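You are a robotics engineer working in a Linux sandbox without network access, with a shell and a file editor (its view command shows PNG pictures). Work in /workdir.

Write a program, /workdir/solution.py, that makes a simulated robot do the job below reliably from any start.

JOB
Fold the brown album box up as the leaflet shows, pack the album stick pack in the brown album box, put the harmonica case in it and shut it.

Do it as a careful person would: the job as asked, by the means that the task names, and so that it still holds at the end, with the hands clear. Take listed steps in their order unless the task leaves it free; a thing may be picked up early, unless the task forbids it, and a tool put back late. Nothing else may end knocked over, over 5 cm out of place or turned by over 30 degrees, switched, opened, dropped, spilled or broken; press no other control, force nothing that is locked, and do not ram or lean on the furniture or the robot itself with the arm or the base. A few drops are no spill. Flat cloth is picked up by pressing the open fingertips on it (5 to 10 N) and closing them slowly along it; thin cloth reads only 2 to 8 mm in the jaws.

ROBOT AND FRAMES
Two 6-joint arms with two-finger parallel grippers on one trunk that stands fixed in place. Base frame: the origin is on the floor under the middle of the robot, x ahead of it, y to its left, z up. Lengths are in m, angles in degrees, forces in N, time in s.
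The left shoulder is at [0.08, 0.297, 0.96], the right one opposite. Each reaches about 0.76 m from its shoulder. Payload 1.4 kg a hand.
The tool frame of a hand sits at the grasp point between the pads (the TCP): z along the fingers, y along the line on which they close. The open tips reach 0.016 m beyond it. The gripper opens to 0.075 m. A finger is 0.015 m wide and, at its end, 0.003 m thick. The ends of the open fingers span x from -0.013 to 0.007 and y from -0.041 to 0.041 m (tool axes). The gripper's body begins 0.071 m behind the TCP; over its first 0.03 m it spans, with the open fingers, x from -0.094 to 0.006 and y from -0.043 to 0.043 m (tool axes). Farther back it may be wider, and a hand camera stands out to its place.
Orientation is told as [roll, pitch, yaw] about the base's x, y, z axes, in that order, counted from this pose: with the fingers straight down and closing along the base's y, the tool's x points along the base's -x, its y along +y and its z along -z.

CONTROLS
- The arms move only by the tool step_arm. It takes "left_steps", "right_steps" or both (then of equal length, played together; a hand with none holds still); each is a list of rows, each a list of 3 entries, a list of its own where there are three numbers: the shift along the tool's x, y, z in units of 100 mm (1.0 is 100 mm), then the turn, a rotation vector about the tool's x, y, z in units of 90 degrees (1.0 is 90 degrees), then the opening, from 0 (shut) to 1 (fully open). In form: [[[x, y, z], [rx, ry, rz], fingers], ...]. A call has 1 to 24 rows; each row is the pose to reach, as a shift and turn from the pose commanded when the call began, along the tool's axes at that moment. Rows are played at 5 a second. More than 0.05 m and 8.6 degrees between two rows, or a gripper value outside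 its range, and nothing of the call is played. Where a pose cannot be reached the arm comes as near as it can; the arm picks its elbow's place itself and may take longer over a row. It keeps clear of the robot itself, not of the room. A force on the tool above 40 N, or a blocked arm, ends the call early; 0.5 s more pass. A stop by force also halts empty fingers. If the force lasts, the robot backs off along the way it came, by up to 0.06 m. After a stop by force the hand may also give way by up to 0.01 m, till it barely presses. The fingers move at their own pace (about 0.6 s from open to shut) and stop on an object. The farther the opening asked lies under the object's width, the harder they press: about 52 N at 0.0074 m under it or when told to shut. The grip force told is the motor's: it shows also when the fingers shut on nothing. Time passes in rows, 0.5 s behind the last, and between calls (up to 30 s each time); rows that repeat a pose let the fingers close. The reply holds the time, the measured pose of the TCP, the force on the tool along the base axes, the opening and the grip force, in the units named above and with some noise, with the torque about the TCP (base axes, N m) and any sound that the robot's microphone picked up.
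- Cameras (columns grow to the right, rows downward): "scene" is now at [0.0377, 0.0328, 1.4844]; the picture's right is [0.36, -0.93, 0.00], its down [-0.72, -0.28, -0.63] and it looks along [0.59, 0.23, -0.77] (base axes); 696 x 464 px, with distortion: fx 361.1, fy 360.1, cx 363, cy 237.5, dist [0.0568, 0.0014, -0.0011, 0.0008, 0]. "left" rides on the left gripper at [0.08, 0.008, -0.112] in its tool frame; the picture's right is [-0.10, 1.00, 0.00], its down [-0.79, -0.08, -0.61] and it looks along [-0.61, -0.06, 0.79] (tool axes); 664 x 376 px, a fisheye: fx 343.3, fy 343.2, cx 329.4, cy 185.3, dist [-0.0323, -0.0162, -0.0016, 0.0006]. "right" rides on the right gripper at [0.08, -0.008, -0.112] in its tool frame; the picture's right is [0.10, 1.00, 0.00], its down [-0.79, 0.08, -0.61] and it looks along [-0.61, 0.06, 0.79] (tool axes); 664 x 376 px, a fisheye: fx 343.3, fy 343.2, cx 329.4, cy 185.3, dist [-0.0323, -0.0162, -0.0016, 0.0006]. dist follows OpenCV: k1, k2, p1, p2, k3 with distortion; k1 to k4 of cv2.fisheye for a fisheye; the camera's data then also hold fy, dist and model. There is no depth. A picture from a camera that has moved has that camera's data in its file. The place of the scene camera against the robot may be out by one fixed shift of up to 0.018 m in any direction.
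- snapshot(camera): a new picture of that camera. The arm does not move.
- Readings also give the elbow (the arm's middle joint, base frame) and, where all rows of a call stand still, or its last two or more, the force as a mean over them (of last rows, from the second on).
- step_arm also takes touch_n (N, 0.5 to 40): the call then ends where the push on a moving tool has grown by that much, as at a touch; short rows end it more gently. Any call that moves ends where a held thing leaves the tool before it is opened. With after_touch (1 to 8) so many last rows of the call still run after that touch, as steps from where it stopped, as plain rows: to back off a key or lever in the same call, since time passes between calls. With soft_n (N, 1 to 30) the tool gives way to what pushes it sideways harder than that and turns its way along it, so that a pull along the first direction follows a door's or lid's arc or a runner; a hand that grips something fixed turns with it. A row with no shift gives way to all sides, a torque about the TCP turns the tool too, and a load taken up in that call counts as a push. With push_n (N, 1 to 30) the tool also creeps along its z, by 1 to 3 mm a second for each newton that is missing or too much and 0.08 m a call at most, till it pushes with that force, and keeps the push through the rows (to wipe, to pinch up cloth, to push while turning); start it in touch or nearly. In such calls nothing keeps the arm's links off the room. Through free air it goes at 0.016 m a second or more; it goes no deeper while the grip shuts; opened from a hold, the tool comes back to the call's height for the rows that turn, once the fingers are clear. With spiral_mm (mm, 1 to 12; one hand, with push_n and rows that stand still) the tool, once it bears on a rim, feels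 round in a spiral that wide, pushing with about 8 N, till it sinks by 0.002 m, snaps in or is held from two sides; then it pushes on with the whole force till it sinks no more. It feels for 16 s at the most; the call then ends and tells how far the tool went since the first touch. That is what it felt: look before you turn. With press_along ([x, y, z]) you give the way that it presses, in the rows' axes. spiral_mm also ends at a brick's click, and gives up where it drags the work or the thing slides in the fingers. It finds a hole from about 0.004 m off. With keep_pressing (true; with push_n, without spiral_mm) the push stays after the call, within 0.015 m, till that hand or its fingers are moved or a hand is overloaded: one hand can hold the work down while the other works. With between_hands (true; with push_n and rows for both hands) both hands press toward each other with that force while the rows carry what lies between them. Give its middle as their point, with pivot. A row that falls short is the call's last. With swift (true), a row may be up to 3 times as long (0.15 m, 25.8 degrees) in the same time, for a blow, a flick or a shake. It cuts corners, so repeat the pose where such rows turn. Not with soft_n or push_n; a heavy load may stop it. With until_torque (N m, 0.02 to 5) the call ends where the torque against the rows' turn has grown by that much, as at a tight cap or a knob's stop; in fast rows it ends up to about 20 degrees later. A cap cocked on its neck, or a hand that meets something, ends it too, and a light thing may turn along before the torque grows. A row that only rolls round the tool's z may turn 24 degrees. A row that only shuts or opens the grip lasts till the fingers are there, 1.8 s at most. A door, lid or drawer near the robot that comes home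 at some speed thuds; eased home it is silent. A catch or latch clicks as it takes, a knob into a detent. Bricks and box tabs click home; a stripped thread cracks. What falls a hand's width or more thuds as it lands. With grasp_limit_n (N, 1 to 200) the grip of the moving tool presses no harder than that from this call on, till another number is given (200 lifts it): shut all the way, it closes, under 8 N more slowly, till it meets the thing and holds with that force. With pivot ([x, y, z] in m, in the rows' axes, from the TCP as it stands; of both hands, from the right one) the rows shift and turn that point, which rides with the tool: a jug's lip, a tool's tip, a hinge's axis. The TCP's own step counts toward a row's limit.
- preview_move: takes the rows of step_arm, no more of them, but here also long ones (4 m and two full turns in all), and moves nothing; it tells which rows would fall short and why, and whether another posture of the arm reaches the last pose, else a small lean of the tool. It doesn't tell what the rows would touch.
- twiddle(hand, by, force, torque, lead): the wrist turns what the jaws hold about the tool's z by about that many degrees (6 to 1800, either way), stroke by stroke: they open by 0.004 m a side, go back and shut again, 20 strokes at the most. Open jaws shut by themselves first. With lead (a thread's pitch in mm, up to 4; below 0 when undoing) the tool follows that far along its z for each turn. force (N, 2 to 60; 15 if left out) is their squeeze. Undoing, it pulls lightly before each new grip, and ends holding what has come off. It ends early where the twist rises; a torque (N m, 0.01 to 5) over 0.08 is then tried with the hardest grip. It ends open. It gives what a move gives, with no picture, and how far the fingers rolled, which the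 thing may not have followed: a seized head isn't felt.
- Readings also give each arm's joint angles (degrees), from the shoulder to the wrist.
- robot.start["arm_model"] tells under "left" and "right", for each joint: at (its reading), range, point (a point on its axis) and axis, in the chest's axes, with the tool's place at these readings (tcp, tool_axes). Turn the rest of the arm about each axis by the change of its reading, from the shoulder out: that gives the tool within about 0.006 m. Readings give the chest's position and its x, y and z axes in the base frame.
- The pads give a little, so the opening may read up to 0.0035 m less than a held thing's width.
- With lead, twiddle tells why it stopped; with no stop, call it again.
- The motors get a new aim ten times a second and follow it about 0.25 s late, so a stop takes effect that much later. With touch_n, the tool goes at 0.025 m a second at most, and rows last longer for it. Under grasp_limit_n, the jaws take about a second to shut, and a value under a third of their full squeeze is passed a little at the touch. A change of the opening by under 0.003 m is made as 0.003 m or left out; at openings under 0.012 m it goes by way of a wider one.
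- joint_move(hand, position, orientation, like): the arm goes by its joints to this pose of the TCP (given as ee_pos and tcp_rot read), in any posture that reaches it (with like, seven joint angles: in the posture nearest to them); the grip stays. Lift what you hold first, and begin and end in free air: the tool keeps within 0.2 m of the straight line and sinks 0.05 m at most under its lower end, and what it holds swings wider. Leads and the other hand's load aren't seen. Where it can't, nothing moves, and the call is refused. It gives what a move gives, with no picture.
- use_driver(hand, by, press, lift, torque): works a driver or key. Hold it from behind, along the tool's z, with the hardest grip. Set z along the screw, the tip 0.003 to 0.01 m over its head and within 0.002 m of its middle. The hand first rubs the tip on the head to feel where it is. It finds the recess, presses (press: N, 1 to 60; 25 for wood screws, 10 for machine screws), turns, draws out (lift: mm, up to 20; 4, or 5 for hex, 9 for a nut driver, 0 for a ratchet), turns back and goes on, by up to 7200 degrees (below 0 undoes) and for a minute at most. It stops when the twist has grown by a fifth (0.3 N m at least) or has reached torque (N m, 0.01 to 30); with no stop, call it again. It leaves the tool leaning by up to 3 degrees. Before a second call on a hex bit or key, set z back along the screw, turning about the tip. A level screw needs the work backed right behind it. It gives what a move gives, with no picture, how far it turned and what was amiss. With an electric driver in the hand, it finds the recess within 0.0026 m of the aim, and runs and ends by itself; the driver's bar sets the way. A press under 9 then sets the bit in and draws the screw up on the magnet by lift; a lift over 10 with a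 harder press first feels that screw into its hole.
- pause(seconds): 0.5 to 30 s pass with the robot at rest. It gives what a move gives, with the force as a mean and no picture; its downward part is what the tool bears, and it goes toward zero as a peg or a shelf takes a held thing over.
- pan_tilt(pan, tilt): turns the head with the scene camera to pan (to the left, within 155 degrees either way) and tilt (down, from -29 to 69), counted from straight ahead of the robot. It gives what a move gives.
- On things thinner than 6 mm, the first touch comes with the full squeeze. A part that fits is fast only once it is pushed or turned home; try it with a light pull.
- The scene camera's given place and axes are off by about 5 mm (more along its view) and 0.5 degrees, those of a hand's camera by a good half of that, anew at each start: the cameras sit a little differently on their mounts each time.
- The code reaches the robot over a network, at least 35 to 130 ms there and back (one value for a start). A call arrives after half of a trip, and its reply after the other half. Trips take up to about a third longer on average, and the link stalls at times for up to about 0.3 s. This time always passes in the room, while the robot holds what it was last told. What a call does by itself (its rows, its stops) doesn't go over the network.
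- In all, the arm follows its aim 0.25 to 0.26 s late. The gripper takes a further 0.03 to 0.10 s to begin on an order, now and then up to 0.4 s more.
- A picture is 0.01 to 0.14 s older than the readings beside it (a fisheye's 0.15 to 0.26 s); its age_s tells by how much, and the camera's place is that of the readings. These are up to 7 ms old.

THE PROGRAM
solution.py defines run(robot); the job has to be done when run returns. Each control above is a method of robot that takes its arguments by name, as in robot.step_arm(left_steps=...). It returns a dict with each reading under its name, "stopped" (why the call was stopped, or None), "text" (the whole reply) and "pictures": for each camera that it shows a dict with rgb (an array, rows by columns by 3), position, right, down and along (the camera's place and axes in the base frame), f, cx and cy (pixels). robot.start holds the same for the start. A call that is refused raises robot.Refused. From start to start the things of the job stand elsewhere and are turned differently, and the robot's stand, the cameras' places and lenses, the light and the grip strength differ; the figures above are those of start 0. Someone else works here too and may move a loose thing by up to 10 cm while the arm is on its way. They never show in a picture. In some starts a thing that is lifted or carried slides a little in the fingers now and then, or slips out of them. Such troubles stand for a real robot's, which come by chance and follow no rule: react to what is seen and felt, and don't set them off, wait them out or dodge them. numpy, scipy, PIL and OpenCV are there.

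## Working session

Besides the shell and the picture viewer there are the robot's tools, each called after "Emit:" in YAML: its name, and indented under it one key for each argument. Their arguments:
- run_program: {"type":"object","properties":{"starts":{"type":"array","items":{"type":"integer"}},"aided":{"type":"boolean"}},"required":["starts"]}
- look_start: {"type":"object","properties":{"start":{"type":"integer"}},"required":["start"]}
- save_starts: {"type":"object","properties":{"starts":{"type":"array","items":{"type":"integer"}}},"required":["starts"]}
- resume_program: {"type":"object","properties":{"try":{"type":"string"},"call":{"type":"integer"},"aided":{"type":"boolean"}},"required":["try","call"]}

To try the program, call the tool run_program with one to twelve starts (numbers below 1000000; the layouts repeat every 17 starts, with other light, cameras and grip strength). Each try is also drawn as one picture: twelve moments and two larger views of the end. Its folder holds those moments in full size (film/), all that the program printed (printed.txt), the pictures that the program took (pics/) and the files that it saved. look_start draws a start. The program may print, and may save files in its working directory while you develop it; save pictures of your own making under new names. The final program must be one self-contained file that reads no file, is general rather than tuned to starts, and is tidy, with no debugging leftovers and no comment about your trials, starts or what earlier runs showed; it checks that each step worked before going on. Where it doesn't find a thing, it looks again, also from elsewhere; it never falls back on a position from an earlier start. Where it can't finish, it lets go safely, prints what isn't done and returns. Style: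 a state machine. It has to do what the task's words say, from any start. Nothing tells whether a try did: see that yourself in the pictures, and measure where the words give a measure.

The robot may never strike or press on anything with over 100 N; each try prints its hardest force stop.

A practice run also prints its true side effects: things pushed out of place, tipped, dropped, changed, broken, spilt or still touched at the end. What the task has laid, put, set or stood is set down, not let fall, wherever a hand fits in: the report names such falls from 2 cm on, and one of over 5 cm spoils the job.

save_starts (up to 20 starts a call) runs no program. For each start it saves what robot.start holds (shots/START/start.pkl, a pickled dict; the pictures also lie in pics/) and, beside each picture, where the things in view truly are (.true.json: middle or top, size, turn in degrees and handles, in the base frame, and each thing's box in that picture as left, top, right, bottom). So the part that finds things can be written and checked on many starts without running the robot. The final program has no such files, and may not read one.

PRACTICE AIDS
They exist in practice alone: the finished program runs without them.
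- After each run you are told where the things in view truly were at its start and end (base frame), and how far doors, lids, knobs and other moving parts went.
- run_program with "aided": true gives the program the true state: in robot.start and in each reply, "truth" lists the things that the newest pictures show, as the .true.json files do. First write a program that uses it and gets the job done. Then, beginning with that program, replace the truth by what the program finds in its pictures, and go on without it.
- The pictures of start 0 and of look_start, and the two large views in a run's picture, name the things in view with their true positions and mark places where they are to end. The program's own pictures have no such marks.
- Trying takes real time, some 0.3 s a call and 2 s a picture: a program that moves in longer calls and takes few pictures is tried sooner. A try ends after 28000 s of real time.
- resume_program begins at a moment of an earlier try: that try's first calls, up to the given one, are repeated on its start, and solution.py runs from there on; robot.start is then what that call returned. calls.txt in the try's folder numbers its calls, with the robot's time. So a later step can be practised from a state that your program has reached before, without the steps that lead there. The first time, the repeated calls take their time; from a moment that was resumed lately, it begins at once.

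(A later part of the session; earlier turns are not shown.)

```bash
cd /workdir/dev; for r in 088_start30 089_start38; do awk '/pry/,/settle/' ../runs/$r/log.txt | cut -c1-130 | head -19; grep "^==\|SETB\|END" ../runs/$r/log.txt | cut -c1-150; done; grep "lock\|^==\|STOP\|SETB\|END" ../runs/090_start40/log.txt | cut -c1-130
```

```text
580 pry L B(237,16) A(237,16) th-50 w0 g46
581 pry L B(227,9) A(227,9) th-50 w0 g46
582 pry L B(224,-1) A(224,-1) th-50 w0 g46
583 pry L B(205,-0) A(205,-0) th-49 w0 g46
584 pry L B(205,6) A(205,6) th-48 w0 g46
585 lift L B(70,176) A(70,176) th-50 w0 g46 back=61 lid=12
586 lift L B(38,87) A(38,87) th-50 w0 g46 back=66 lid=7
587 sweep L B(38,55) A(38,55) th-50 w0 g46 back=59
588 sweep L B(27,60) A(27,60) th-48 w0 g47 back=69 lid=4
589 sweep L B(12,65) A(12,65) th-47 w0 g46 back=82
590 sweep L B(2,64) A(2,64) th-45 w0 g46 back=90 beL=90
591 sweep L B(-9,120) A(-9,120) th-44 w0 g46 lid=10
592 sweep L B(-31,118) A(-31,118) th-45 w0 g46 lid=25
593 sweep L B(-40,107) A(-40,107) th-47 w0 g46 lid=36
594 sweep L B(-45,93) A(-45,93) th-47 w0 g46 lid=46
595 sweep L B(-42,92) A(-42,92) th-35 w0 g46
596 sweep L B(-44,92) A(18,49) th-35 w75
597 settle L B(-47,83) A(1,35) th-45 w68 lid=54
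== lid 0 call 559 t=1174 back=2 beL=88 beR=91 flap=54 front=90 feL=90 feR=90 inner=96 sL=89 sR=89 top=83 wL=102 wR=102
== tuck 0 call 601 t=1250 back=90 beL=90 beR=91 flap=54 front=90 feL=90 feR=91 inner=96 lid=64 sL=90 sR=89 top=83 wL=102 wR=102
== check 0 call 632 t=1313 back=88 beL=90 beR=89 flap=85 front=90 feL=90 feR=90 inner=96 lid=95 sL=90 sR=90 top=83 wL=102 wR=101
END t=1326 back=88 beL=90 beR=89 flap=85 front=90 feL=90 feR=90 inner=96 lid=95 sL=90 sR=90 top=83 wL=102 wR=101
502 pry L B(236,16) A(236,16) th-50 w0 g40
503 pry L B(226,9) A(226,9) th-50 w0 g39
504 pry L B(224,-1) A(224,-1) th-49 w0 g39
505 pry L B(205,-2) A(205,-2) th-49 w0 g39 flap=56
506 pry L B(205,1) A(205,1) th-47 w0 g39
507 lift L B(70,176) A(70,176) th-50 w0 g39 back=58 flap=53 lid=16
508 lift L B(36,90) A(36,90) th-50 w0 g39 back=65 lid=12
509 sweep L B(36,59) A(36,59) th-51 w0 g39 back=59 lid=10
510 sweep L B(24,62) A(24,62) th-49 w0 g39 back=70
511 sweep L B(9,66) A(9,66) th-48 w0 g39 back=83
512 sweep L B(-0,64) A(-0,64) th-46 w0 g39 back=90
513 sweep L B(-13,114) A(-13,114) th-45 w0 g39 lid=13
514 sweep L B(-30,117) A(-30,117) th-45 w0 g40 lid=24
515 sweep L B(-43,108) A(-43,108) th-47 w0 g39 lid=36
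516 sweep L B(-45,96) A(-45,96) th-47 w0 g39 lid=45
517 sweep L B(-45,93) A(-45,93) th-36 w0 g39
518 sweep L B(-40,87) A(21,44) th-35 w75 lid=48
519 settle L B(-41,81) A(6,32) th-46 w68 lid=54
== lid 0 call 491 t=1077 beL=90 beR=90 flap=54 front=89 feL=90 feR=90 inner=95 sL=90 sR=90 top=85 wL=98 wR=92
== tuck 0 call 523 t=1131 back=90 beL=90 beR=90 flap=52 front=89 feL=90 feR=90 inner=94 lid=64 sL=90 sR=90 top=85 wL=98 wR=92
== check 0 call 554 t=1186 back=88 beL=89 beR=89 flap=85 front=89 feL=90 feR=90 inner=94 lid=95 sL=90 sR=90 top=85 wL=97 wR=92
END t=1199 back=88 beL=89 beR=89 flap=85 front=89 feL=90 feR=90 inner=94 lid=95 sL=90 sR=90 top=85 wL=97 wR=92
== front 0 call 341 t=724 beL=92 beR=91 feL=85 feR=86 sL=81 sR=81
379 clamp R B(-21,2) A(-4,2) th-1 w18 g10 inner=94 top=76 STOP left-tool
386 lock L (74,-84,53) w0 g36
387 lock R B(-7,1) A(6,1) th0 w13 inner=96 top=84 !heard: click, click
388 lock L (74,-85,110) w0 g37
389 lock R B(-16,3) A(13,3) th1 w28 box(416,206,25)
390 lock R B(-18,71) A(10,71) th0 w28
== seam 0 call 392 t=823 back=7 beL=92 beR=91 front=89 feL=90 feR=90 inner=96 sL=89 sR=89 top=84
== ears 0 call 393 t=823 back=7 beL=92 beR=91 front=89 feL=90 feR=90 inner=96 sL=89 sR=89 top=84
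== pack 0 call 393 t=823 back=7 beL=92 beR=91 front=89 feL=90 feR=90 inner=96 sL=89 sR=89 top=84
== pack 1 call 411 t=860 
== pack 2 call 442 t=914 
== wings 0 call 442 t=914 back=7 beL=92 beR=91 front=89 feL=90 feR=90 inner=96 sL=90 sR=89 top=84
== wings 1 call 454 t=935 
== wings 2 call 468 t=962 
== wings 3 call 478 t=980 
== wings 4 call 501 t=1023 
505 lift L B(-25,3) A(45,0) th-2 w70 STOP row 2 (left hand): F at 40 N (the readings are from after the stop); the commanded pose 
== wings 5 call 513 t=1044 
== wings 6 call 523 t=1061 
== wings 7 call 536 t=1085 
== wings 8 call 546 t=1102 
== wings 9 call 559 t=1133 
== wings 10 call 582 t=1179 
== wings 11 call 593 t=1206 
== lid 0 call 593 t=1206 back=2 beL=92 beR=91 flap=52 front=89 feL=90 feR=90 inner=96 sL=89 sR=89 top=83 wL=94 wR=101
== tuck 0 call 635 t=1276 back=90 beL=91 beR=91 flap=51 front=89 feL=90 feR=91 inner=96 lid=62 sL=90 sR=89 top=83 wL=94 wR=101
== tuck 1 call 655 t=1310 
== check 0 call 686 t=1368 back=88 beL=89 beR=89 flap=85 front=90 feL=90 feR=90 inner=96 lid=95 sL=90 sR=90 top=83 wL=93 wR=100
END t=1381 back=88 beL=89 beR=89 flap=85 front=90 feL=90 feR=90 inner=96 lid=95 sL=90 sR=90 top=83 wL=93 wR=100
```

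```bash
cd /workdir/dev; awk '/^377/,/== seam/' ../runs/090_start40/log.txt | cut -c1-150; awk '/^626/,/== check 0/' ../runs/090_start40/log.txt | cut -c1-170
```

```text
377 roll_down R B(-33,1) A(-4,1) th-0 w30 g2 inner=66 top=90
378 roll_down R B(-33,1) A(-5,1) th-1 w28 g8
379 clamp R B(-21,2) A(-4,2) th-1 w18 g10 inner=94 top=76 STOP left-tool
380 clamp L (101,53,25) w2 g52 R B(-23,2) A(-6,2) th-1 w18 g9
381 clamp R B(-11,1) A(-3,1) th-1 w9 g52 inner=109 top=71
382 leave L (101,52,18) w28
383 leave L (100,53,75) w28
384 travel L w0 g37
385 front L (75,-83,60) w0 g37
386 lock L (74,-84,53) w0 g36
387 lock R B(-7,1) A(6,1) th0 w13 inner=96 top=84 !heard: click, click
388 lock L (74,-85,110) w0 g37
389 lock R B(-16,3) A(13,3) th1 w28 box(416,206,25)
390 lock R B(-18,71) A(10,71) th0 w28
391 travel L w75
392 travel R w75
== seam 0 call 392 t=823 back=7 beL=92 beR=91 front=89 feL=90 feR=90 inner=96 sL=89 sR=89 top=84
626 sweep L B(-31,116) A(-31,116) th-45 w0 g36 lid=25
627 sweep L B(-42,108) A(-42,108) th-46 w0 g37 lid=35
628 sweep L B(-44,95) A(-44,95) th-46 w0 g36 lid=44
629 sweep L B(-43,93) A(-43,93) th-35 w0 g36
630 sweep L B(-41,90) A(20,47) th-35 w75
631 settle L B(-44,83) A(3,34) th-46 w68 lid=53
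632 settle L B(-45,77) A(3,29) th-45 w68 lid=58
633 settle L B(-45,76) A(3,28) th-45 w68
634 settle L B(-45,73) A(2,28) th-45 w65 lid=62
635 lid R (-31,-144,91) w0 g40
== tuck 0 call 635 t=1276 back=90 beL=91 beR=91 flap=51 front=89 feL=90 feR=91 inner=96 lid=62 sL=90 sR=89 top=83 wL=94 wR=101
636 LOOK r ok 0.78 dbox[-1.   1.9 -0.1] lid=59/62 flap=63/51
637 tuck L (-6,60,51) w70
638 tuck L (-6,61,51) w70
639 bend R B(-44,154) A(-11,132) th-35 w40
640 bend R B(-33,128) A(-0,106) th-35 w40 lid=64
641 lead L (-6,59,57) w70 R B(-35,120) A(-2,97) th-35 w40 flap=60 lid=68
642 lead L (-6,58,58) w70 R B(-41,113) A(-8,90) th-35 w40 back=87 flap=77 lid=70
643 lead L (-5,58,57) w70 R B(-48,107) A(-16,83) th-36 w40 back=85 flap=95
644 lead L (-5,58,57) w70 R B(-51,105) A(-18,81) th-36 w40
645 LOOK r ok 0.77 dbox[-3.6  1.8  0.1] lid=69/71 flap=76/97
646 lead L (-3,57,58) w70 R B(-48,101) A(-16,78) th-36 w40 lid=72
647 lead L (-2,57,58) w70 R B(-48,97) A(-16,74) th-36 w40 beL=90
648 lead L (-2,57,58) w70 R B(-48,92) A(-15,68) th-36 w40 flap=97 lid=76
649 lead L (-2,57,58) w70 R B(-46,78) A(-14,54) th-36 w40 lid=81
650 lead L (-2,58,58) w70 R B(-42,77) A(-10,54) th-35 w40 flap=92 box(460,-22,24)
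651 lead L (-1,59,58) w70 R B(-26,79) A(6,55) th-36 w40 box(463,-27,26)
652 press R B(-24,73) A(7,49) th-37 w39 lid=84
654 press R B(61,89) A(61,89) th-45 w0 g39
655 GUESS r ok 0.97 back=84/87 lid=87/84 flap=88/92 [461.2 -28.3  25.4]
== tuck 1 call 655 t=1310 
656 LOOK r ok 0.91 dbox[-3.1 -0.7 -0.4] lid=84/84 flap=26/92
657 tuck L (-6,72,53) w58
658 tuck L (-6,72,60) w58
659 LOOK r ok 0.96 dbox[-2.6 -1.  -0.3] lid=84/84 flap=48/92
660 tuck L (-6,73,60) w51
661 tuck L (-6,73,60) w51
662 bend R B(-49,162) A(-16,139) th-35 w41
663 bend R B(-35,133) A(-2,110) th-35 w41
664 lead L (-6,67,73) w51 R B(-37,118) A(-4,95) th-35 w41
665 lead L (-4,63,77) w51 R B(-55,114) A(-23,89) th-37 w41
666 lead L (-2,60,79) w51 R B(-52,106) A(-20,81) th-38 w41
667 lead L (-3,60,79) w51 R B(-48,107) A(-16,81) th-38 w41
668 LOOK r ok 0.95 dbox[-3.9 -3.3 -0.5] lid=81/84 flap=90/92
669 lead L (-0,61,79) w51 R B(-48,107) A(-16,82) th-38 w41
670 lead L (-0,61,79) w51 R B(-51,98) A(-19,73) th-38 w40
671 lead L (-1,61,79) w51 R B(-51,94) A(-19,69) th-38 w40 back=87 lid=86
672 lead L (-1,61,80) w51 R B(-51,77) A(-19,51) th-38 w41 lid=88 box(462,-24,26)
673 lead L (-3,65,78) w51 R B(-50,75) A(-17,52) th-36 w40
674 lead L (-4,68,76) w51 R B(-16,76) A(17,53) th-36 w41 box(464,-32,25)
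675 press R B(-14,44) A(20,22) th-33 w41 flap=85 lid=95
677 press R B(60,89) A(60,89) th-45 w0 g39
678 GUESS r ok 0.98 back=88/88 lid=92/95 flap=88/85 [459.9 -31.7  25.1]
679 leave L B(93,109) A(145,56) th-45 w75
680 let_go L (-6,203,87) w75 R (-35,-143,91) w0 g39
681 let_go R (-39,-143,87) w20
682 let_go R (-50,-171,113) w20
683 let_go L (-6,204,89) w75
684 let_go L (3,232,114) w75
685 travel L w75
686 travel R w75
== check 0 call 686 t=1368 back=88 beL=89 beR=89 flap=85 front=90 feL=90 feR=90 inner=96 lid=95 sL=90 sR=90 top=83 wL=93 wR=100
```

```bash
cd /workdir/dev; cat > e1.py <<'E'
from ed import *
edit('55_strokes.py',
("""        arm.glide(self.tip((10, 27), press=7), speed=0.03)
        arm.rig.call("pause", seconds=10)
        arm.lead = np.zeros(3)
        arm.glide(self.tip((10, 34)), self.tip((14, 55)), self.aside(), speed=0.04)""",
"""        for out in (10, 18):
            arm.glide(self.tip((out, 27), press=7), speed=0.03)
            if self.measure(arm, self.GAP / 2)[1] < 40:
                break
            arm.glide(self.tip((out, 58)), self.tip((out + 9, 58)))     # the outer finger came down on the front wall
        arm.rig.call("pause", seconds=10)
        arm.lead = np.zeros(3)
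        arm.glide(self.tip((out, 34)), self.tip((out + 4, 55)), self.aside(), speed=0.04)"""),
("""(0, -sin(stoop / 2), -1)""","""(0, -sin(stoop / 3), -1)"""),
("""(0.005 if stoop else -0.003)""","""(0.003 if stoop else -0.003)"""))
E
python3 e1.py; ./mk.sh st.py
```

```text
(no output)
```

Emit:
resume_program:
  try: "078_start41"
  call: 173
  aided: true

```text
start 41: the program ran to its end; ended at 1094 s after 383 calls; force stops 1, the hardest at 40 N; side effects: none; picture: runs/091_start41/film.png
truly, at the start (base frame, m): brown album box middle [0.431, 0.163, 0.741], turned 17.0 degrees; album stick pack middle [0.396, -0.156, 0.749], turned 145.0 degrees; brown album box inside top [0.43, 0.165, 0.743], turned 17.0 degrees; harmonica case middle [0.489, -0.124, 0.751], turned 87.0 degrees; brown album box back wall middle [0.4, 0.265, 0.741], turned to -0.0 degrees (shut 90.0, open 0.0); brown album box left side middle [0.315, 0.128, 0.741], turned to 0.0 degrees (shut 90.0, open 0.0); brown album box left back ear middle [0.284, 0.229, 0.741], turned to 0.0 degrees (shut 90.0, open 0.0); brown album box front wall middle [0.462, 0.061, 0.741], turned to -0.0 degrees (shut 90.0, open 0.0); brown album box lid middle [0.371, 0.362, 0.741], turned to -0.0 degrees (shut 90.0, open 0.0); brown album box right side middle [0.547, 0.198, 0.741], turned to 0.0 degrees (shut 90.0, open 0.0); brown album box right back ear middle [0.516, 0.3, 0.741], turned to 0.0 degrees (shut 90.0, open 0.0); brown album box left front ear middle [0.346, 0.025, 0.741], turned to -0.0 degrees (shut 90.0, open 0.0); brown album box left lid wing middle [0.264, 0.332, 0.741], turned to 0.0 degrees (shut 90.0, open 0.0); brown album box wall top middle [0.47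, 0.035, 0.741], turned to -0.0 degrees (shut 90.0, open 0.0); brown album box inner wall middle [0.478, 0.009, 0.741], turned to -0.0 degrees (shut 90.0, open 0.0); brown album box right lid wing middle [0.476, 0.397, 0.741], turned to 0.0 degrees (shut 90.0, open 0.0)
truly, at the end (base frame, m): brown album box middle [0.422, 0.057, 0.741], turned 17.0 degrees; album stick pack middle [0.378, 0.052, 0.752], turned 106.0 degrees; brown album box inside top [0.422, 0.058, 0.743], turned 17.0 degrees; harmonica case middle [0.457, 0.069, 0.754], turned 104.0 degrees
truly, parts that move: brown album box back wall turns from 90 (shut) to 0 (open) degrees: -0 at the start, -1.2 to 90.5 on the way, 87.6 at the end; brown album box left side turns from 90 (shut) to 0 (open) degrees: 0 at the start, 0 to 137.4 on the way, 89.7 at the end; brown album box left back ear turns from 90 (shut) to 0 (open) degrees: 0 at the start, -5.8 to 158.1 on the way, 89.4 at the end; brown album box front wall turns from 90 (shut) to 0 (open) degrees: -0 at the start, -0 to 91.3 on the way, 89.5 at the end; brown album box lid turns from 90 (shut) to 0 (open) degrees: -0 at the start, -3.8 to 94.9 on the way, 94.9 at the end; brown album box right side turns from 90 (shut) to 0 (open) degrees: 0 at the start, 0 to 138.4 on the way, 89.7 at the end; brown album box right back ear turns from 90 (shut) to 0 (open) degrees: 0 at the start, -5.7 to 157.3 on the way, 89.6 at the end; brown album box left front ear turns from 90 (shut) to 0 (open) degrees: -0 at the start, -5.8 to 148.4 on the way, 89.6 at the end
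The box is folded, packed and shut.
```

Emit:
resume_program:
  try: "078_start38"
  call: 531
  aided: true

```text
start 38: the program ran to its end; ended at 1346 s after 93 calls; force stops 1, the hardest at 40 N; side effects: none; picture: runs/092_start38/film.png
truly, at the start (base frame, m): brown album box middle [0.345, 0.139, 0.741], turned 53.0 degrees; album stick pack middle [0.515, -0.06, 0.749], turned 87.0 degrees; brown album box inside top [0.344, 0.14, 0.743], turned 53.0 degrees; harmonica case middle [0.607, -0.002, 0.751], turned -37.0 degrees; brown album box back wall middle [0.26, 0.204, 0.741], turned to -0.0 degrees (shut 90.0, open 0.0); brown album box right back ear middle [0.334, 0.299, 0.741], turned to 0.0 degrees (shut 90.0, open 0.0); brown album box right side middle [0.418, 0.235, 0.741], turned to 0.0 degrees (shut 90.0, open 0.0); album box leaflet middle [0.495, 0.389, 0.873], turned -45.0 degrees; brown album box lid middle [0.18, 0.265, 0.741], turned to 0.0 degrees (shut 90.0, open 0.0); brown album box right lid wing middle [0.245, 0.355, 0.741], turned to 0.0 degrees (shut 90.0, open 0.0); brown album box left back ear middle [0.187, 0.107, 0.741], turned to 0.0 degrees (shut 90.0, open 0.0); brown album box left side middle [0.271, 0.043, 0.741], turned to 0.0 degrees (shut 90.0, open 0.0); brown album box front wall middle [0.429, 0.075, 0.741], turned to -0.0 degrees (shut 90.0, open 0.0); brown album box right front ear middle [0.504, 0.17, 0.741], turned to -0.0 degrees (shut 90.0, open 0.0); brown album box left lid wing middle [0.11, 0.179, 0.741], turned to 0.0 degrees (shut 90.0, open 0.0); brown album box wall top middle [0.451, 0.058, 0.741], turned to -0.0 degrees (shut 90.0, open 0.0)
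truly, at the end (base frame, m): brown album box middle [0.479, -0.082, 0.741], turned 26.0 degrees; album stick pack middle [0.44, -0.109, 0.752], turned 122.0 degrees; brown album box inside top [0.478, -0.08, 0.743], turned 26.0 degrees; harmonica case middle [0.518, -0.08, 0.754], turned 109.0 degrees; album box leaflet middle [0.495, 0.389, 0.873], turned -45.0 degrees; teal band t-shirt middle [0.041, 0.775, 0.776], its own corners (two of the hem, then the upper outer ends) [[-0.018, 0.828, 0.745], [0.039, 0.783, 0.745], [0.006, 0.671, 0.745], [0.057, 0.868, 0.745]], the middle of its top edge [0.084, 0.699, 0.749], 21% lying open; shirt basket middle [0.032, 0.771, 0.785], turned -135.0 degrees
truly, parts that move: brown album box back wall turns from 90 (shut) to 0 (open) degrees: -0 at the start, -0.1 to 91.5 on the way, 86.9 at the end; brown album box right back ear turns from 90 (shut) to 0 (open) degrees: 0 at the start, 0 to 117 on the way, 89.5 at the end; brown album box right side turns from 90 (shut) to 0 (open) degrees: 0 at the start, 0 to 91.5 on the way, 91.2 at the end; brown album box lid turns from 90 (shut) to 0 (open) degrees: 0 at the start, 0 to 87.1 on the way, 86.9 at the end; brown album box right lid wing turns from 90 (shut) to 0 (open) degrees: 0 at the start, 0 to 92 on the way, 90.6 at the end; brown album box left back ear turns from 90 (shut) to 0 (open) degrees: 0 at the start, 0 to 116.4 on the way, 89.5 at the end; brown album box left side turns from 90 (shut) to 0 (open) degrees: 0 at the start, 0 to 91.5 on the way, 91.2 at the end; brown album box front wall turns from 90 (shut) to 0 (open) degrees: -0 at the start, -0 to 90.6 on the way, 89.4 at the end
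The box is folded, packed and shut.
```

```bash
cd /workdir/dev; grep "^==\|STOP [^l]\|SETB\|END\|ROOM\|PLACE\|TROUB\|FAIL" ../runs/091_start41/log.txt | cut -c1-110 | uniq | head -70; grep -v "travel\|let_go\|hold_down" ../runs/092_start38/log.txt | cut -c1-140 | head -50
```

```text
== sides 0 call 173 t=331 sL=25 sR=81
ROOM [('l', 'side L', 0, 1, 0)] '7') [498.5 213.2  -1. ]
== sides 1 call 186 t=352 
PLACE [521.9 213.9  -0.1] -> [440. 300. -25.] 9 17 cpu 6
SETBACK ['wrapped', 'sides', 'fold', '_make_room', 'make_room', 'slide_box', 'get_ready', 'look']
== sides 2 call 199 t=378 
ROOM [('l', 'side L', 0, -1, 0)] '17') [462.  292.  -10.1]
== sides 3 call 213 t=402 
ROOM [('l', 'side L', 0, -1, 0)] '14') [473.4 281.5  -9.1]
== sides 4 call 223 t=425 
ROOM [('l', 'side L', 0, -1, 0)] '14') [472.1 282.6  -9.3]
== sides 5 call 233 t=449 
== ears 0 call 233 t=449 sL=81 sR=80
ROOM [('l', 'front ear L', -1, 0)] '25') [469.6 283.1  -9.3]
== ears 1 call 244 t=479 
PLACE [465.4 278.3 -10.5] -> [420. 280. -13.] 4 15 cpu 1
ROOM [('l', 'front ear R', 1, 0)] '15') [420.2 281.  -13.2]
== ears 2 call 265 t=527 
PLACE [419.1 272.8 -12.6] -> [420. 200.  29.] 9 20 cpu 1
ROOM [('l', 'back ear L', -1, 0)] '25') [419.1 272.8 -12.6]
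== ears 3 call 276 t=560 
PLACE [415.8 280.8 -12.4] -> [420. 180.  35.] 11 18 cpu 0
ROOM [('l', 'back ear R', 1, 0)] '10') [415.8 280.8 -12.4]
== ears 4 call 287 t=594 
== front 0 call 287 t=594 beL=91 beR=90 feL=86 feR=85 sL=81 sR=82
PLACE [428.4 284.9 -12.3] -> [420. 160.  35.] 11 14 cpu 0
ROOM [('l', 'side R', 48, -1, 0), ('r', 35, -1, 25)] '15') [416.5 156.8  34.7]
== seam 0 call 336 t=688 back=7 beL=91 beR=90 front=89 feL=90 feR=90 inner=96 sL=89 sR=89 top=83
== ears 5 call 337 t=688 
== pack 0 call 337 t=688 back=7 beL=91 beR=90 front=89 feL=90 feR=90 inner=96 sL=89 sR=89 top=83
ROOM [('l', 'album stick pack', 180, 20)] '24') [416.3 161.3  33.2]
== pack 1 call 354 t=721 
ROOM [('l', 'harmonica case', 180, 40)] '22') [415.5 161.7  33.3]
== pack 2 call 370 t=748 
== wings 0 call 370 t=748 back=7 beL=91 beR=90 front=89 feL=90 feR=90 inner=96 sL=89 sR=89 top=83
ROOM [('l', 'wing R', -15, 1, 0)] '16') [416.5 164.7  33.4]
== wings 1 call 382 t=768 
PLACE [410.6 159.9  34.5] -> [440. 120.  -1.] 8 13 cpu 0
ROOM [('l', 'wing L', 15, 1, 0)] '11') [440.4 119.4  -0.5]
== wings 2 call 405 t=811 
ROOM [('l', 'wing L', 15, -1, 0)] '12') [441.8 119.8  -1.2]
== wings 3 call 419 t=838 
ROOM [('l', 'wing L', 15, -1, 0)] '11') [444.5 117.9  -2.6]
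== wings 4 call 430 t=856 
ROOM [('l', 'flap', 0, 1, -10)] '19') [447.5 117.3  -3. ]
== wings 5 call 443 t=880 
ROOM [('l', 'flap', 0, 1, -10)] '19') [447.2 112.4  -3. ]
== wings 6 call 455 t=898 
ROOM [('l', 'wing L', 15, -1, 0)] '9') [449.5 111.4  -3. ]
== wings 7 call 469 t=932 
PLACE [447.4 109.4  -3.5] -> [420.  60.  17.] 6 8 cpu 0
ROOM [('l', 'wing R', -15, -1, 0)] '8') [419.3  63.2  16.8]
== wings 8 call 492 t=979 
== lid 0 call 492 t=979 back=2 beL=91 beR=90 flap=53 front=90 feL=90 feR=90 inner=96 sL=90 sR=89 top=83 wL=92 
ROOM [('l', 1, 10), ('r', -1, 5)] '19') [420.   64.1  18.4]
== tuck 0 call 524 t=1030 back=90 beL=91 beR=90 flap=53 front=89 feL=90 feR=91 inner=96 lid=62 sL=90 sR=89 top
== check 0 call 552 t=1082 back=88 beL=89 beR=90 flap=85 front=90 feL=90 feR=90 inner=96 lid=95 sL=90 sR=90 to
END t=1094 back=88 beL=89 beR=90 flap=85 front=90 feL=90 feR=90 inner=96 lid=95 sL=90 sR=90 top=83 wL=91 wR=92
resumed (1163.2, 0.2124) 1163.3 0.2122
== lid 0 call 531 t=1163 back=47 beL=93 beR=92 flap=53 front=89 feL=90 feR=90 inner=92 lid=43 sL=92 sR=92 top=87 wL=98 wR=91
PLACE [483.8 -97.8  31.8] -> [480.  -80.   25.8] 3 20 cpu 1
533 LOOK r ok 0.81 dbox[ 1.  -1.5 -0.4] beL=89/93 flap=91/53
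534 take R (-102,-22,23) w32
535 take R (-102,-22,22) w2 g51 box(486,-98,32)
536 slide_box R (-104,7,22) w2 g51 box(476,-83,26)
537 leave R (-104,7,22) w28
538 leave R (-103,10,74) w28
540 LOOK r ok 0.87 dbox[ 2.9 -3.1 -0.4] beL=89/93 flap=91/53
ROOM [('l', 1, 10), ('r', -1, 25)] '20') [478.7 -86.1  25.9]
542 LOOK r ok 0.60 dbox[ 1.3 -2.6  0. ] beL=89/93 flap=89/53
548 sweep L B(28,57) A(28,57) th-46 w0 g37 back=56
549 sweep L B(12,62) A(12,62) th-46 w0 g38 back=70 lid=46
550 sweep L B(2,62) A(2,62) th-45 w0 g37 back=77 lid=50
551 sweep L B(-8,61) A(-8,61) th-45 w0 g37 back=86 lid=54
552 sweep L B(-38,80) A(-38,80) th-43 w0 g38 back=88
553 sweep L B(-46,93) A(-46,93) th-34 w0 g37 back=84 lid=57
554 sweep L B(-47,93) A(15,51) th-34 w75 lid=60
555 settle L B(-48,98) A(-1,49) th-46 w68 back=91 lid=50
556 settle L B(-47,98) A(-1,49) th-47 w68
557 settle L B(-47,98) A(-1,49) th-47 w68 beL=101 beR=100
558 settle L B(-48,101) A(-1,48) th-48 w70 beL=104 beR=104
559 leave L B(94,105) A(147,53) th-45 w75 back=50 beL=93 beR=93 lid=44
SETBACK ['wrapped', 'lid']
== check 0 call 566 t=1228 back=48 beL=93 beR=93 flap=53 front=89 feL=90 feR=90 inner=92 lid=43 sL=91 sR=91 top=87 wL=98 wR=91
568 pan_tilt
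570 GUESS s ok 0.94 back=48/48 lid=43/43 flap=41/53 [478.5 -85.9  27. ]
== lid 1 call 570 t=1241 
ROOM [('l', 1, 15), ('r', -1, 25)] '20') [478.5 -85.9  27. ]
572 LOOK r ok 0.92 dbox[ 0.4 -1.1  0.2] beL=89/93
578 sweep L B(27,57) A(27,57) th-46 w0 g39 back=55
579 sweep L B(12,62) A(12,62) th-45 w0 g39 back=68
580 sweep L B(1,62) A(1,62) th-45 w0 g40 back=77 lid=52
581 sweep L B(-8,61) A(-8,61) th-45 w0 g40 back=84 lid=55
582 sweep L B(-39,79) A(-39,79) th-43 w0 g39 back=90
583 sweep L B(-47,94) A(-47,94) th-34 w0 g39 back=85
584 sweep L B(-47,91) A(15,50) th-34 w75 back=82 lid=61
585 settle L B(-46,84) A(3,38) th-44 w68 back=85
586 settle L B(-47,81) A(2,34) th-44 w68 lid=63
587 settle L B(-47,77) A(2,30) th-44 w68 lid=66
588 settle L B(-45,77) A(4,30) th-44 w68
589 lid R (-34,-143,83) w0 g39
== tuck 0 call 589 t=1276 back=84 beL=92 beR=92 flap=53 front=89 feL=90 feR=90 inner=92 lid=68 sL=91 sR=91 top=87 wL=98 wR=91
590 LOOK r ok 0.87 dbox[ 2.1 -1.6  0.5] lid=67/68 beL=89/92 flap=50/53
591 tuck L (-5,65,54) w64 lid=70
592 tuck L (-6,67,55) w64 beL=90
593 bend R B(-58,150) A(-24,128) th-33 w40
594 bend R B(-39,124) A(-5,102) th-33 w40
595 lead L (-8,65,63) w64 R B(-37,111) A(-3,89) th-33 w40 beR=91 flap=59 lid=74
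```

```bash
cd /workdir/dev; cat > e1.py <<'E'
from ed import *
edit('55_strokes.py',
("""on_card(frames, item.berth, 0, 0)""","""on_card(frames, item.berth, 7, 0)"""))
E
python3 e1.py; grep -n "berth" src/35_find.py; ./mk.sh; sh mockall.sh
```

```text
193:    def __init__(self, name, size, colour, berth):
194:        self.name, self.dimensions, self.colour, self.berth = name, np.array(size), np.array(colour), berth
0 762 0 23: s16 f1 25 25 20 9 8 22 18 23 24 17 19 25 19 8 11 
1 822 0 24: s20 f2 14 25 18 8 18 19 18 23 17 12 17 23 17 16 21 
2 819 0 19: s20 f0 25 21 25 7 25 19 17 25 23 16 19 19 19 14 8 
3 847 0 22: s18 f1 25 20 23 6 13 8 18 25 24 20 18 19 18 12 17 
4 833 0 22: s18 f1 25 22 24 5 22 19 15 24 23 19 17 20 17 8 11 
5 850 0 23: s20 f1 25 19 25 12 15 8 19 24 24 21 19 18 19 14 16 
6 783 0 23: s18 f0 13 21 25 10 25 18 10 23 22 8 12 20 12 9 24 
7 780 0 28: s18 f0 14 12 25 16 19 21 6 23 22 8 11 25 11 10 15 
8 766 0 21: s16 f0 25 13 22 5 18 19 22 24 23 10 18 22 18 10 19 
9 824 0 22: s20 f2 17 12 20 9 17 25 14 23 15 25 20 25 20 9 9 
10 756 0 23: s16 f0 14 15 22 16 25 14 18 24 22 15 18 25 18 9 24 
11 777 0 22: s18 f1 25 20 20 9 10 22 18 13 24 16 20 25 20 18 18 
12 797 0 20: s18 f0 25 20 24 8 25 19 16 24 23 15 17 25 17 12 12 
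13 764 0 20: s16 f1 25 10 19 9 19 25 12 23 24 8 19 25 19 8 14 
14 834 0 21: s18 f1 19 19 25 10 16 11 18 24 19 22 19 20 19 10 16 
15 841 0 22: s18 f1 25 17 25 18 22 8 18 25 24 24 18 15 18 8 9 
16 803 0 27: s18 f0 13 11 25 9 25 12 8 23 17 19 12 19 12 12 18 
```

Emit:
run_program:
  starts: [45,46,47,48,49,50,51,52,53,54,55,56]
  aided: true

```text
start 45: the program ran to its end; ended at 1084 s after 538 calls; force stops 1, the hardest at 40 N; side effects: none; picture: runs/093_start45/film.png
truly, at the start (base frame, m): brown album box middle [0.4, 0.17, 0.741], turned 61.0 degrees; album stick pack middle [0.555, -0.096, 0.749], turned -173.0 degrees; brown album box inside top [0.398, 0.17, 0.743], turned 61.0 degrees; harmonica case middle [0.646, 0.053, 0.751], turned -166.0 degrees; brown album box back wall middle [0.307, 0.222, 0.741], turned to -0.0 degrees (shut 90.0, open 0.0); brown album box left back ear middle [0.248, 0.116, 0.741], turned to 0.0 degrees (shut 90.0, open 0.0); brown album box left side middle [0.34, 0.064, 0.741], turned to 0.0 degrees (shut 90.0, open 0.0); brown album box lid middle [0.219, 0.271, 0.741], turned to 0.0 degrees (shut 90.0, open 0.0); brown album box left lid wing middle [0.162, 0.176, 0.741], turned to 0.0 degrees (shut 90.0, open 0.0); brown album box right back ear middle [0.367, 0.327, 0.741], turned to 0.0 degrees (shut 90.0, open 0.0); brown album box right side middle [0.459, 0.275, 0.741], turned to 0.0 degrees (shut 90.0, open 0.0); brown album box right lid wing middle [0.271, 0.37, 0.741], turned to 0.0 degrees (shut 90.0, open 0.0); brown album box front wall middle [0.492, 0.117, 0.741], turned to -0.0 degrees (shut 90.0, open 0.0); brown album box lid flap middle [0.135, 0.319, 0.741],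 turned to 0.0 degrees (shut 90.0, open 0.0); brown album box left front ear middle [0.434, 0.011, 0.741], turned to -0.0 degrees (shut 90.0, open 0.0); brown album box wall top middle [0.517, 0.104, 0.741], turned to -0.0 degrees (shut 90.0, open 0.0)
truly, at the end (base frame, m): brown album box middle [0.489, 0.056, 0.741], turned 24.0 degrees; album stick pack middle [0.451, 0.05, 0.752], turned -66.0 degrees; brown album box inside top [0.489, 0.057, 0.743], turned 24.0 degrees; harmonica case middle [0.518, 0.086, 0.754], turned 118.0 degrees; album box leaflet middle [0.568, 0.462, 0.873], turned -46.0 degrees; shirt basket middle [0.103, 0.841, 0.785], turned -135.0 degrees
truly, parts that move: brown album box back wall turns from 90 (shut) to 0 (open) degrees: -0 at the start, -1.3 to 90.6 on the way, 87.6 at the end; brown album box left back ear turns from 90 (shut) to 0 (open) degrees: 0 at the start, -8.2 to 158.8 on the way, 89.4 at the end; brown album box left side turns from 90 (shut) to 0 (open) degrees: 0 at the start, 0 to 139.2 on the way, 89.7 at the end; brown album box lid turns from 90 (shut) to 0 (open) degrees: 0 at the start, -3.9 to 94.9 on the way, 94.9 at the end; brown album box left lid wing turns from 90 (shut) to 0 (open) degrees: 0 at the start, 0 to 158.2 on the way, 93.2 at the end; brown album box right back ear turns from 90 (shut) to 0 (open) degrees: 0 at the start, -13.5 to 158.4 on the way, 89.6 at the end; brown album box right side turns from 90 (shut) to 0 (open) degrees: 0 at the start, 0 to 141.1 on the way, 89.7 at the end; brown album box right lid wing turns from 90 (shut) to 0 (open) degrees: 0 at the start, 0 to 159.1 on the way, 93.3 at the end
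The box is folded, packed and shut.

start 46: the program ran to its end; ended at 1073 s after 516 calls; force stops 2, the hardest at 40 N; side effects: none; picture: runs/093_start46/film.png
truly, at the start (base frame, m): brown album box middle [0.347, 0.128, 0.741], turned 41.0 degrees; album stick pack middle [0.537, -0.05, 0.749], turned 77.0 degrees; brown album box inside top [0.346, 0.129, 0.743], turned 41.0 degrees; harmonica case middle [0.631, 0.054, 0.751], turned -36.0 degrees; brown album box back wall middle [0.277, 0.208, 0.741], turned to -0.0 degrees (shut 90.0, open 0.0); brown album box right back ear middle [0.368, 0.287, 0.741], turned to 0.0 degrees (shut 90.0, open 0.0); brown album box right side middle [0.438, 0.208, 0.741], turned to 0.0 degrees (shut 90.0, open 0.0); brown album box lid middle [0.21, 0.284, 0.741], turned to 0.0 degrees (shut 90.0, open 0.0); brown album box right lid wing middle [0.292, 0.359, 0.741], turned to 0.0 degrees (shut 90.0, open 0.0); brown album box left back ear middle [0.186, 0.128, 0.741], turned to 0.0 degrees (shut 90.0, open 0.0); brown album box left side middle [0.256, 0.048, 0.741], turned to 0.0 degrees (shut 90.0, open 0.0); brown album box left lid wing middle [0.125, 0.213, 0.741], turned to 0.0 degrees (shut 90.0, open 0.0); album box leaflet middle [0.53, 0.424, 0.873], turned -45.0 degrees; brown album box front wall middle [0.417, 0.048, 0.741], turned to -0.0 degrees (shut 90.0, open 0.0); brown album box lid flap middle [0.147, 0.356, 0.741], turned to 0.0 degrees (shut 90.0, open 0.0); brown album box right front ear middle [0.509, 0.127, 0.741], turned to -0.0 degrees (shut 90.0, open 0.0)
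truly, at the end (base frame, m): brown album box middle [0.469, -0.001, 0.741], turned 28.0 degrees; album stick pack middle [0.43, -0.021, 0.752], turned 119.0 degrees; brown album box inside top [0.468, 0.001, 0.743], turned 28.0 degrees; harmonica case middle [0.494, 0.027, 0.754], turned -61.0 degrees; album box leaflet middle [0.535, 0.427, 0.873], turned -46.0 degrees; teal band t-shirt middle [0.077, 0.811, 0.776], its own corners (two of the hem, then the upper outer ends) [[0.017, 0.863, 0.745], [0.074, 0.818, 0.745], [0.042, 0.706, 0.745], [0.092, 0.904, 0.745]], the middle of its top edge [0.12, 0.735, 0.749], 21% lying open; shirt basket middle [0.068, 0.806, 0.785], turned -135.0 degrees
truly, parts that move: brown album box back wall turns from 90 (shut) to 0 (open) degrees: -0 at the start, -2.9 to 90.5 on the way, 87.6 at the end; brown album box right back ear turns from 90 (shut) to 0 (open) degrees: 0 at the start, -13.6 to 158.4 on the way, 89.4 at the end; brown album box right side turns from 90 (shut) to 0 (open) degrees: 0 at the start, 0 to 142.5 on the way, 89.7 at the end; brown album box lid turns from 90 (shut) to 0 (open) degrees: 0 at the start, -0.1 to 94.9 on the way, 94.9 at the end; brown album box right lid wing turns from 90 (shut) to 0 (open) degrees: 0 at the start, -0.1 to 161.7 on the way, 94.9 at the end; brown album box left back ear turns from 90 (shut) to 0 (open) degrees: 0 at the start, -10.8 to 157 on the way, 89.4 at the end; brown album box left side turns from 90 (shut) to 0 (open) degrees: 0 at the start, 0 to 141.2 on the way, 90 at the end; brown album box left lid wing turns from 90 (shut) to 0 (open) degrees: 0 at the start, 0 to 160.1 on the way, 94 at the end
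The box is folded, packed and shut.

start 47: the program ran to its end; ended at 956 s after 467 calls; force stops 1, the hardest at 40 N; side effects: none; picture: runs/093_start47/film.png
truly, at the start (base frame, m): brown album box middle [0.414, 0.234, 0.741], turned 37.0 degrees; album stick pack middle [0.547, 0.004, 0.749], turned 61.0 degrees; brown album box inside top [0.413, 0.235, 0.743], turned 37.0 degrees; harmonica case middle [0.652, 0.072, 0.751], turned -22.0 degrees; brown album box left back ear middle [0.254, 0.244, 0.741], turned to 0.0 degrees (shut 90.0, open 0.0); brown album box back wall middle [0.35, 0.318, 0.741], turned to -0.0 degrees (shut 90.0, open 0.0); brown album box left lid wing middle [0.199, 0.334, 0.741], turned to 0.0 degrees (shut 90.0, open 0.0); brown album box lid middle [0.289, 0.399, 0.741], turned to 0.0 degrees (shut 90.0, open 0.0); brown album box left side middle [0.318, 0.16, 0.741], turned to 0.0 degrees (shut 90.0, open 0.0); brown album box right back ear middle [0.446, 0.391, 0.741], turned to 0.0 degrees (shut 90.0, open 0.0); brown album box lid flap middle [0.23, 0.475, 0.741], turned to 0.0 degrees (shut 90.0, open 0.0); brown album box right lid wing middle [0.375, 0.468, 0.741], turned to 0.0 degrees (shut 90.0, open 0.0); brown album box left front ear middle [0.383, 0.075, 0.741], turned to -0.0 degrees (shut 90.0, open 0.0); brown album box right side middle [0.511, 0.307, 0.741], turned to 0.0 degrees (shut 90.0, open 0.0); brown album box front wall middle [0.479, 0.149, 0.741], turned to -0.0 degrees (shut 90.0, open 0.0); brown album box wall top middle [0.496, 0.127, 0.741], turned to -0.0 degrees (shut 90.0, open 0.0)
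truly, at the end (base frame, m): brown album box middle [0.513, 0.017, 0.741], turned 31.0 degrees; album stick pack middle [0.478, 0.002, 0.752], turned 120.0 degrees; brown album box inside top [0.512, 0.019, 0.743], turned 31.0 degrees; harmonica case middle [0.541, 0.044, 0.754], turned -57.0 degrees; album box leaflet middle [0.57, 0.463, 0.873], turned -46.0 degrees; teal band t-shirt middle [0.112, 0.846, 0.776], its own corners (two of the hem, then the upper outer ends) [[0.053, 0.899, 0.745], [0.109, 0.853, 0.745], [0.077, 0.741, 0.745], [0.127, 0.939, 0.745]], the middle of its top edge [0.155, 0.77, 0.749], 21% lying open; shirt basket middle [0.103, 0.841, 0.785], turned -135.0 degrees
truly, parts that move: brown album box left back ear turns from 90 (shut) to 0 (open) degrees: 0 at the start, -9.5 to 151.9 on the way, 89.4 at the end; brown album box back wall turns from 90 (shut) to 0 (open) degrees: -0 at the start, -0.8 to 90.5 on the way, 87.6 at the end; brown album box left lid wing turns from 90 (shut) to 0 (open) degrees: 0 at the start, 0 to 159 on the way, 93.1 at the end; brown album box lid turns from 90 (shut) to 0 (open) degrees: 0 at the start, -3.9 to 94.9 on the way, 94.9 at the end; brown album box left side turns from 90 (shut) to 0 (open) degrees: 0 at the start, 0 to 140.6 on the way, 89.8 at the end; brown album box right back ear turns from 90 (shut) to 0 (open) degrees: 0 at the start, -8.4 to 158.1 on the way, 89.4 at the end; brown album box lid flap turns from 90 (shut) to 0 (open) degrees: 0 at the start, 0 to 108.1 on the way, 84.7 at the end; brown album box right lid wing turns from 90 (shut) to 0 (open) degrees: 0 at the start, 0 to 159.4 on the way, 92.9 at the end
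The box is folded, packed and shut.

start 48: the program ran to its end; ended at 1002 s after 456 calls; force stops 0; side effects: none; picture: runs/093_start48/film.png
truly, at the start (base frame, m): brown album box middle [0.432, 0.086, 0.741], turned 43.0 degrees; album stick pack middle [0.564, -0.139, 0.749], turned -105.0 degrees; brown album box inside top [0.43, 0.087, 0.743], turned 43.0 degrees; harmonica case middle [0.692, -0.058, 0.751], turned 138.0 degrees; brown album box left back ear middle [0.271, 0.08, 0.741], turned to 0.0 degrees (shut 90.0, open 0.0); brown album box back wall middle [0.359, 0.164, 0.741], turned to -0.0 degrees (shut 90.0, open 0.0); brown album box left side middle [0.343, 0.003, 0.741], turned to 0.0 degrees (shut 90.0, open 0.0); brown album box left lid wing middle [0.207, 0.163, 0.741], turned to 0.0 degrees (shut 90.0, open 0.0); brown album box lid middle [0.289, 0.237, 0.741], turned to 0.0 degrees (shut 90.0, open 0.0); brown album box right back ear middle [0.447, 0.246, 0.741], turned to 0.0 degrees (shut 90.0, open 0.0); brown album box left front ear middle [0.417, -0.075, 0.741], turned to -0.0 degrees (shut 90.0, open 0.0); brown album box front wall middle [0.505, 0.009, 0.741], turned to -0.0 degrees (shut 90.0, open 0.0); brown album box right side middle [0.52, 0.169, 0.741], turned to 0.0 degrees (shut 90.0, open 0.0); brown album box right lid wing middle [0.368, 0.315, 0.741], turned to 0.0 degrees (shut 90.0, open 0.0); brown album box wall top middle [0.524, -0.011, 0.741], turned to -0.0 degrees (shut 90.0, open 0.0); brown album box lid flap middle [0.223, 0.307, 0.741], turned to 0.0 degrees (shut 90.0, open 0.0)
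truly, at the end (base frame, m): brown album box middle [0.458, -0.022, 0.741], turned 26.0 degrees; album stick pack middle [0.414, -0.036, 0.752], turned -66.0 degrees; brown album box inside top [0.457, -0.021, 0.743], turned 26.0 degrees; harmonica case middle [0.482, -0.001, 0.754], turned 117.0 degrees; shirt basket middle [0.139, 0.735, 0.785], turned -135.0 degrees
truly, parts that move: brown album box left back ear turns from 90 (shut) to 0 (open) degrees: 0 at the start, -13.7 to 153.8 on the way, 89.4 at the end; brown album box back wall turns from 90 (shut) to 0 (open) degrees: -0 at the start, -0.8 to 90.5 on the way, 87.6 at the end; brown album box left side turns from 90 (shut) to 0 (open) degrees: 0 at the start, 0 to 142.6 on the way, 89.7 at the end; brown album box left lid wing turns from 90 (shut) to 0 (open) degrees: 0 at the start, 0 to 171.4 on the way, 101.3 at the end; brown album box lid turns from 90 (shut) to 0 (open) degrees: 0 at the start, -4.1 to 94.9 on the way, 94.9 at the end; brown album box right back ear turns from 90 (shut) to 0 (open) degrees: 0 at the start, -13.5 to 158.8 on the way, 89.5 at the end; brown album box left front ear turns from 90 (shut) to 0 (open) degrees: -0 at the start, -13.5 to 148 on the way, 89.6 at the end; brown album box front wall turns from 90 (shut) to 0 (open) degrees: -0 at the start, -0 to 90.9 on the way, 89.4 at the end
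The box is folded, packed and shut.

start 49: the program ran to its end; ended at 1156 s after 536 calls; force stops 0; side effects: none; picture: runs/093_start49/film.png
truly, at the start (base frame, m): brown album box middle [0.42, 0.071, 0.741], turned 44.0 degrees; album stick pack middle [0.562, -0.223, 0.749], turned 72.0 degrees; brown album box inside top [0.419, 0.072, 0.743], turned 44.0 degrees; harmonica case middle [0.596, -0.094, 0.751], turned 129.0 degrees; brown album box back wall middle [0.346, 0.147, 0.741], turned to -0.0 degrees (shut 90.0, open 0.0); brown album box lid middle [0.275, 0.219, 0.741], turned to 0.0 degrees (shut 90.0, open 0.0); brown album box right back ear middle [0.433, 0.231, 0.741], turned to 0.0 degrees (shut 90.0, open 0.0); brown album box right lid wing middle [0.352, 0.299, 0.741], turned to 0.0 degrees (shut 90.0, open 0.0); brown album box left back ear middle [0.26, 0.062, 0.741], turned to 0.0 degrees (shut 90.0, open 0.0); brown album box right side middle [0.507, 0.156, 0.741], turned to 0.0 degrees (shut 90.0, open 0.0); brown album box left lid wing middle [0.194, 0.144, 0.741], turned to 0.0 degrees (shut 90.0, open 0.0); album box leaflet middle [0.565, 0.318, 0.873], turned -45.0 degrees; brown album box lid flap middle [0.208, 0.288, 0.741], turned to 0.0 degrees (shut 90.0, open 0.0); brown album box left side middle [0.334, -0.014, 0.741], turned to 0.0 degrees (shut 90.0, open 0.0); brown album box front wall middle [0.495, -0.005, 0.741], turned to -0.0 degrees (shut 90.0, open 0.0); brown album box right front ear middle [0.582, 0.079, 0.741], turned to -0.0 degrees (shut 90.0, open 0.0)
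truly, at the end (base frame, m): brown album box middle [0.46, -0.06, 0.741], turned 25.0 degrees; album stick pack middle [0.424, -0.066, 0.752], turned 113.0 degrees; brown album box inside top [0.459, -0.058, 0.743], turned 25.0 degrees; harmonica case middle [0.486, -0.032, 0.754], turned -67.0 degrees; shirt basket middle [0.103, 0.7, 0.785], turned -135.0 degrees
truly, parts that move: brown album box back wall turns from 90 (shut) to 0 (open) degrees: -0 at the start, -0.6 to 90.5 on the way, 87.6 at the end; brown album box lid turns from 90 (shut) to 0 (open) degrees: 0 at the start, -4.1 to 94.9 on the way, 94.9 at the end; brown album box right back ear turns from 90 (shut) to 0 (open) degrees: 0 at the start, -9.9 to 158.1 on the way, 89.4 at the end; brown album box right lid wing turns from 90 (shut) to 0 (open) degrees: 0 at the start, 0 to 163.8 on the way, 96 at the end; brown album box left back ear turns from 90 (shut) to 0 (open) degrees: 0 at the start, -14.4 to 154.8 on the way, 89.4 at the end; brown album box right side turns from 90 (shut) to 0 (open) degrees: 0 at the start, 0 to 140.8 on the way, 89.7 at the end; brown album box left lid wing turns from 90 (shut) to 0 (open) degrees: 0 at the start, 0 to 158.2 on the way, 93.1 at the end; brown album box lid flap turns from 90 (shut) to 0 (open) degrees: 0 at the start, 0 to 109.6 on the way, 84.8 at the end
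The box is folded, packed and shut.

start 50: the program ran to its end; ended at 1149 s after 524 calls; force stops 0; side effects: none; picture: runs/093_start50/film.png
truly, at the start (base frame, m): brown album box middle [0.441, 0.158, 0.741], turned 19.0 degrees; album stick pack middle [0.451, -0.156, 0.749], turned 108.0 degrees; brown album box inside top [0.44, 0.16, 0.743], turned 19.0 degrees; harmonica case middle [0.55, -0.16, 0.751], turned -55.0 degrees; brown album box left side middle [0.326, 0.12, 0.741], turned to 0.0 degrees (shut 90.0, open 0.0); brown album box left back ear middle [0.292, 0.22, 0.741], turned to 0.0 degrees (shut 90.0, open 0.0); brown album box left front ear middle [0.36, 0.018, 0.741], turned to -0.0 degrees (shut 90.0, open 0.0); brown album box back wall middle [0.407, 0.259, 0.741], turned to -0.0 degrees (shut 90.0, open 0.0); brown album box front wall middle [0.475, 0.058, 0.741], turned to -0.0 degrees (shut 90.0, open 0.0); brown album box left lid wing middle [0.268, 0.322, 0.741], turned to 0.0 degrees (shut 90.0, open 0.0); brown album box wall top middle [0.484, 0.031, 0.741], turned to -0.0 degrees (shut 90.0, open 0.0); brown album box inner wall middle [0.492, 0.005, 0.741], turned to -0.0 degrees (shut 90.0, open 0.0); brown album box lid middle [0.374, 0.355, 0.741], turned to -0.0 degrees (shut 90.0, open 0.0); brown album box right side middle [0.555, 0.197, 0.741], turned to 0.0 degrees (shut 90.0, open 0.0); brown album box right back ear middle [0.521, 0.297, 0.741], turned to 0.0 degrees (shut 90.0, open 0.0); cooler power button middle [0.689, -0.513, 0.76], slid to -0.0 (shut 0.0, open 0.001)
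truly, at the end (base frame, m): brown album box middle [0.457, -0.062, 0.741], turned 22.0 degrees; album stick pack middle [0.419, -0.06, 0.752], turned 113.0 degrees; brown album box inside top [0.456, -0.061, 0.743], turned 22.0 degrees; harmonica case middle [0.484, -0.04, 0.754], turned 113.0 degrees
truly, parts that move: brown album box left side turns from 90 (shut) to 0 (open) degrees: 0 at the start, 0 to 140.4 on the way, 89.7 at the end; brown album box left back ear turns from 90 (shut) to 0 (open) degrees: 0 at the start, -9.1 to 158.3 on the way, 89.4 at the end; brown album box left front ear turns from 90 (shut) to 0 (open) degrees: -0 at the start, -8.9 to 148.4 on the way, 89.6 at the end; brown album box back wall turns from 90 (shut) to 0 (open) degrees: -0 at the start, -0.7 to 90.6 on the way, 87.6 at the end; brown album box front wall turns from 90 (shut) to 0 (open) degrees: -0 at the start, -0 to 91.1 on the way, 89.4 at the end; brown album box left lid wing turns from 90 (shut) to 0 (open) degrees: 0 at the start, 0 to 163.5 on the way, 96 at the end; brown album box wall top turns from 90 (shut) to 0 (open) degrees: -0 at the start, -0.1 to 97 on the way, 85.3 at the end; brown album box inner wall turns from 90 (shut) to 0 (open) degrees: -0 at the start, -0 to 109 on the way, 93.8 at the end
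The box is folded, packed and shut.

start 51: the program ran to its end; ended at 1153 s after 561 calls; force stops 3, the hardest at 40 N; side effects: none; picture: runs/093_start51/film.png
truly, at the start (base frame, m): brown album box middle [0.436, 0.229, 0.741], turned 41.0 degrees; album stick pack middle [0.543, -0.026, 0.749], turned 178.0 degrees; brown album box inside top [0.435, 0.231, 0.743], turned 41.0 degrees; harmonica case middle [0.638, 0.041, 0.751], turned -84.0 degrees; brown album box left back ear middle [0.275, 0.23, 0.741], turned to 0.0 degrees (shut 90.0, open 0.0); brown album box back wall middle [0.366, 0.31, 0.741], turned to -0.0 degrees (shut 90.0, open 0.0); brown album box left side middle [0.344, 0.15, 0.741], turned to 0.0 degrees (shut 90.0, open 0.0); brown album box left lid wing middle [0.214, 0.316, 0.741], turned to 0.0 degrees (shut 90.0, open 0.0); brown album box lid middle [0.3, 0.386, 0.741], turned to 0.0 degrees (shut 90.0, open 0.0); brown album box right back ear middle [0.458, 0.388, 0.741], turned to 0.0 degrees (shut 90.0, open 0.0); brown album box left front ear middle [0.415, 0.069, 0.741], turned to -0.0 degrees (shut 90.0, open 0.0); brown album box front wall middle [0.505, 0.149, 0.741], turned to -0.0 degrees (shut 90.0, open 0.0); brown album box right side middle [0.527, 0.309, 0.741], turned to 0.0 degrees (shut 90.0, open 0.0); brown album box right lid wing middle [0.382, 0.461, 0.741], turned to 0.0 degrees (shut 90.0, open 0.0); brown album box lid flap middle [0.237, 0.459, 0.741], turned to 0.0 degrees (shut 90.0, open 0.0); brown album box wall top middle [0.524, 0.128, 0.741], turned to -0.0 degrees (shut 90.0, open 0.0)
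truly, at the end (base frame, m): brown album box middle [0.462, 0.084, 0.741], turned 23.0 degrees; album stick pack middle [0.424, 0.082, 0.752], turned 113.0 degrees; brown album box inside top [0.461, 0.086, 0.743], turned 23.0 degrees; harmonica case middle [0.489, 0.109, 0.754], turned -67.0 degrees; album box leaflet middle [0.57, 0.464, 0.873], turned -46.0 degrees; teal band t-shirt middle [0.112, 0.846, 0.776], its own corners (two of the hem, then the upper outer ends) [[0.053, 0.899, 0.745], [0.109, 0.853, 0.745], [0.077, 0.741, 0.745], [0.127, 0.939, 0.745]], the middle of its top edge [0.155, 0.77, 0.749], 21% lying open
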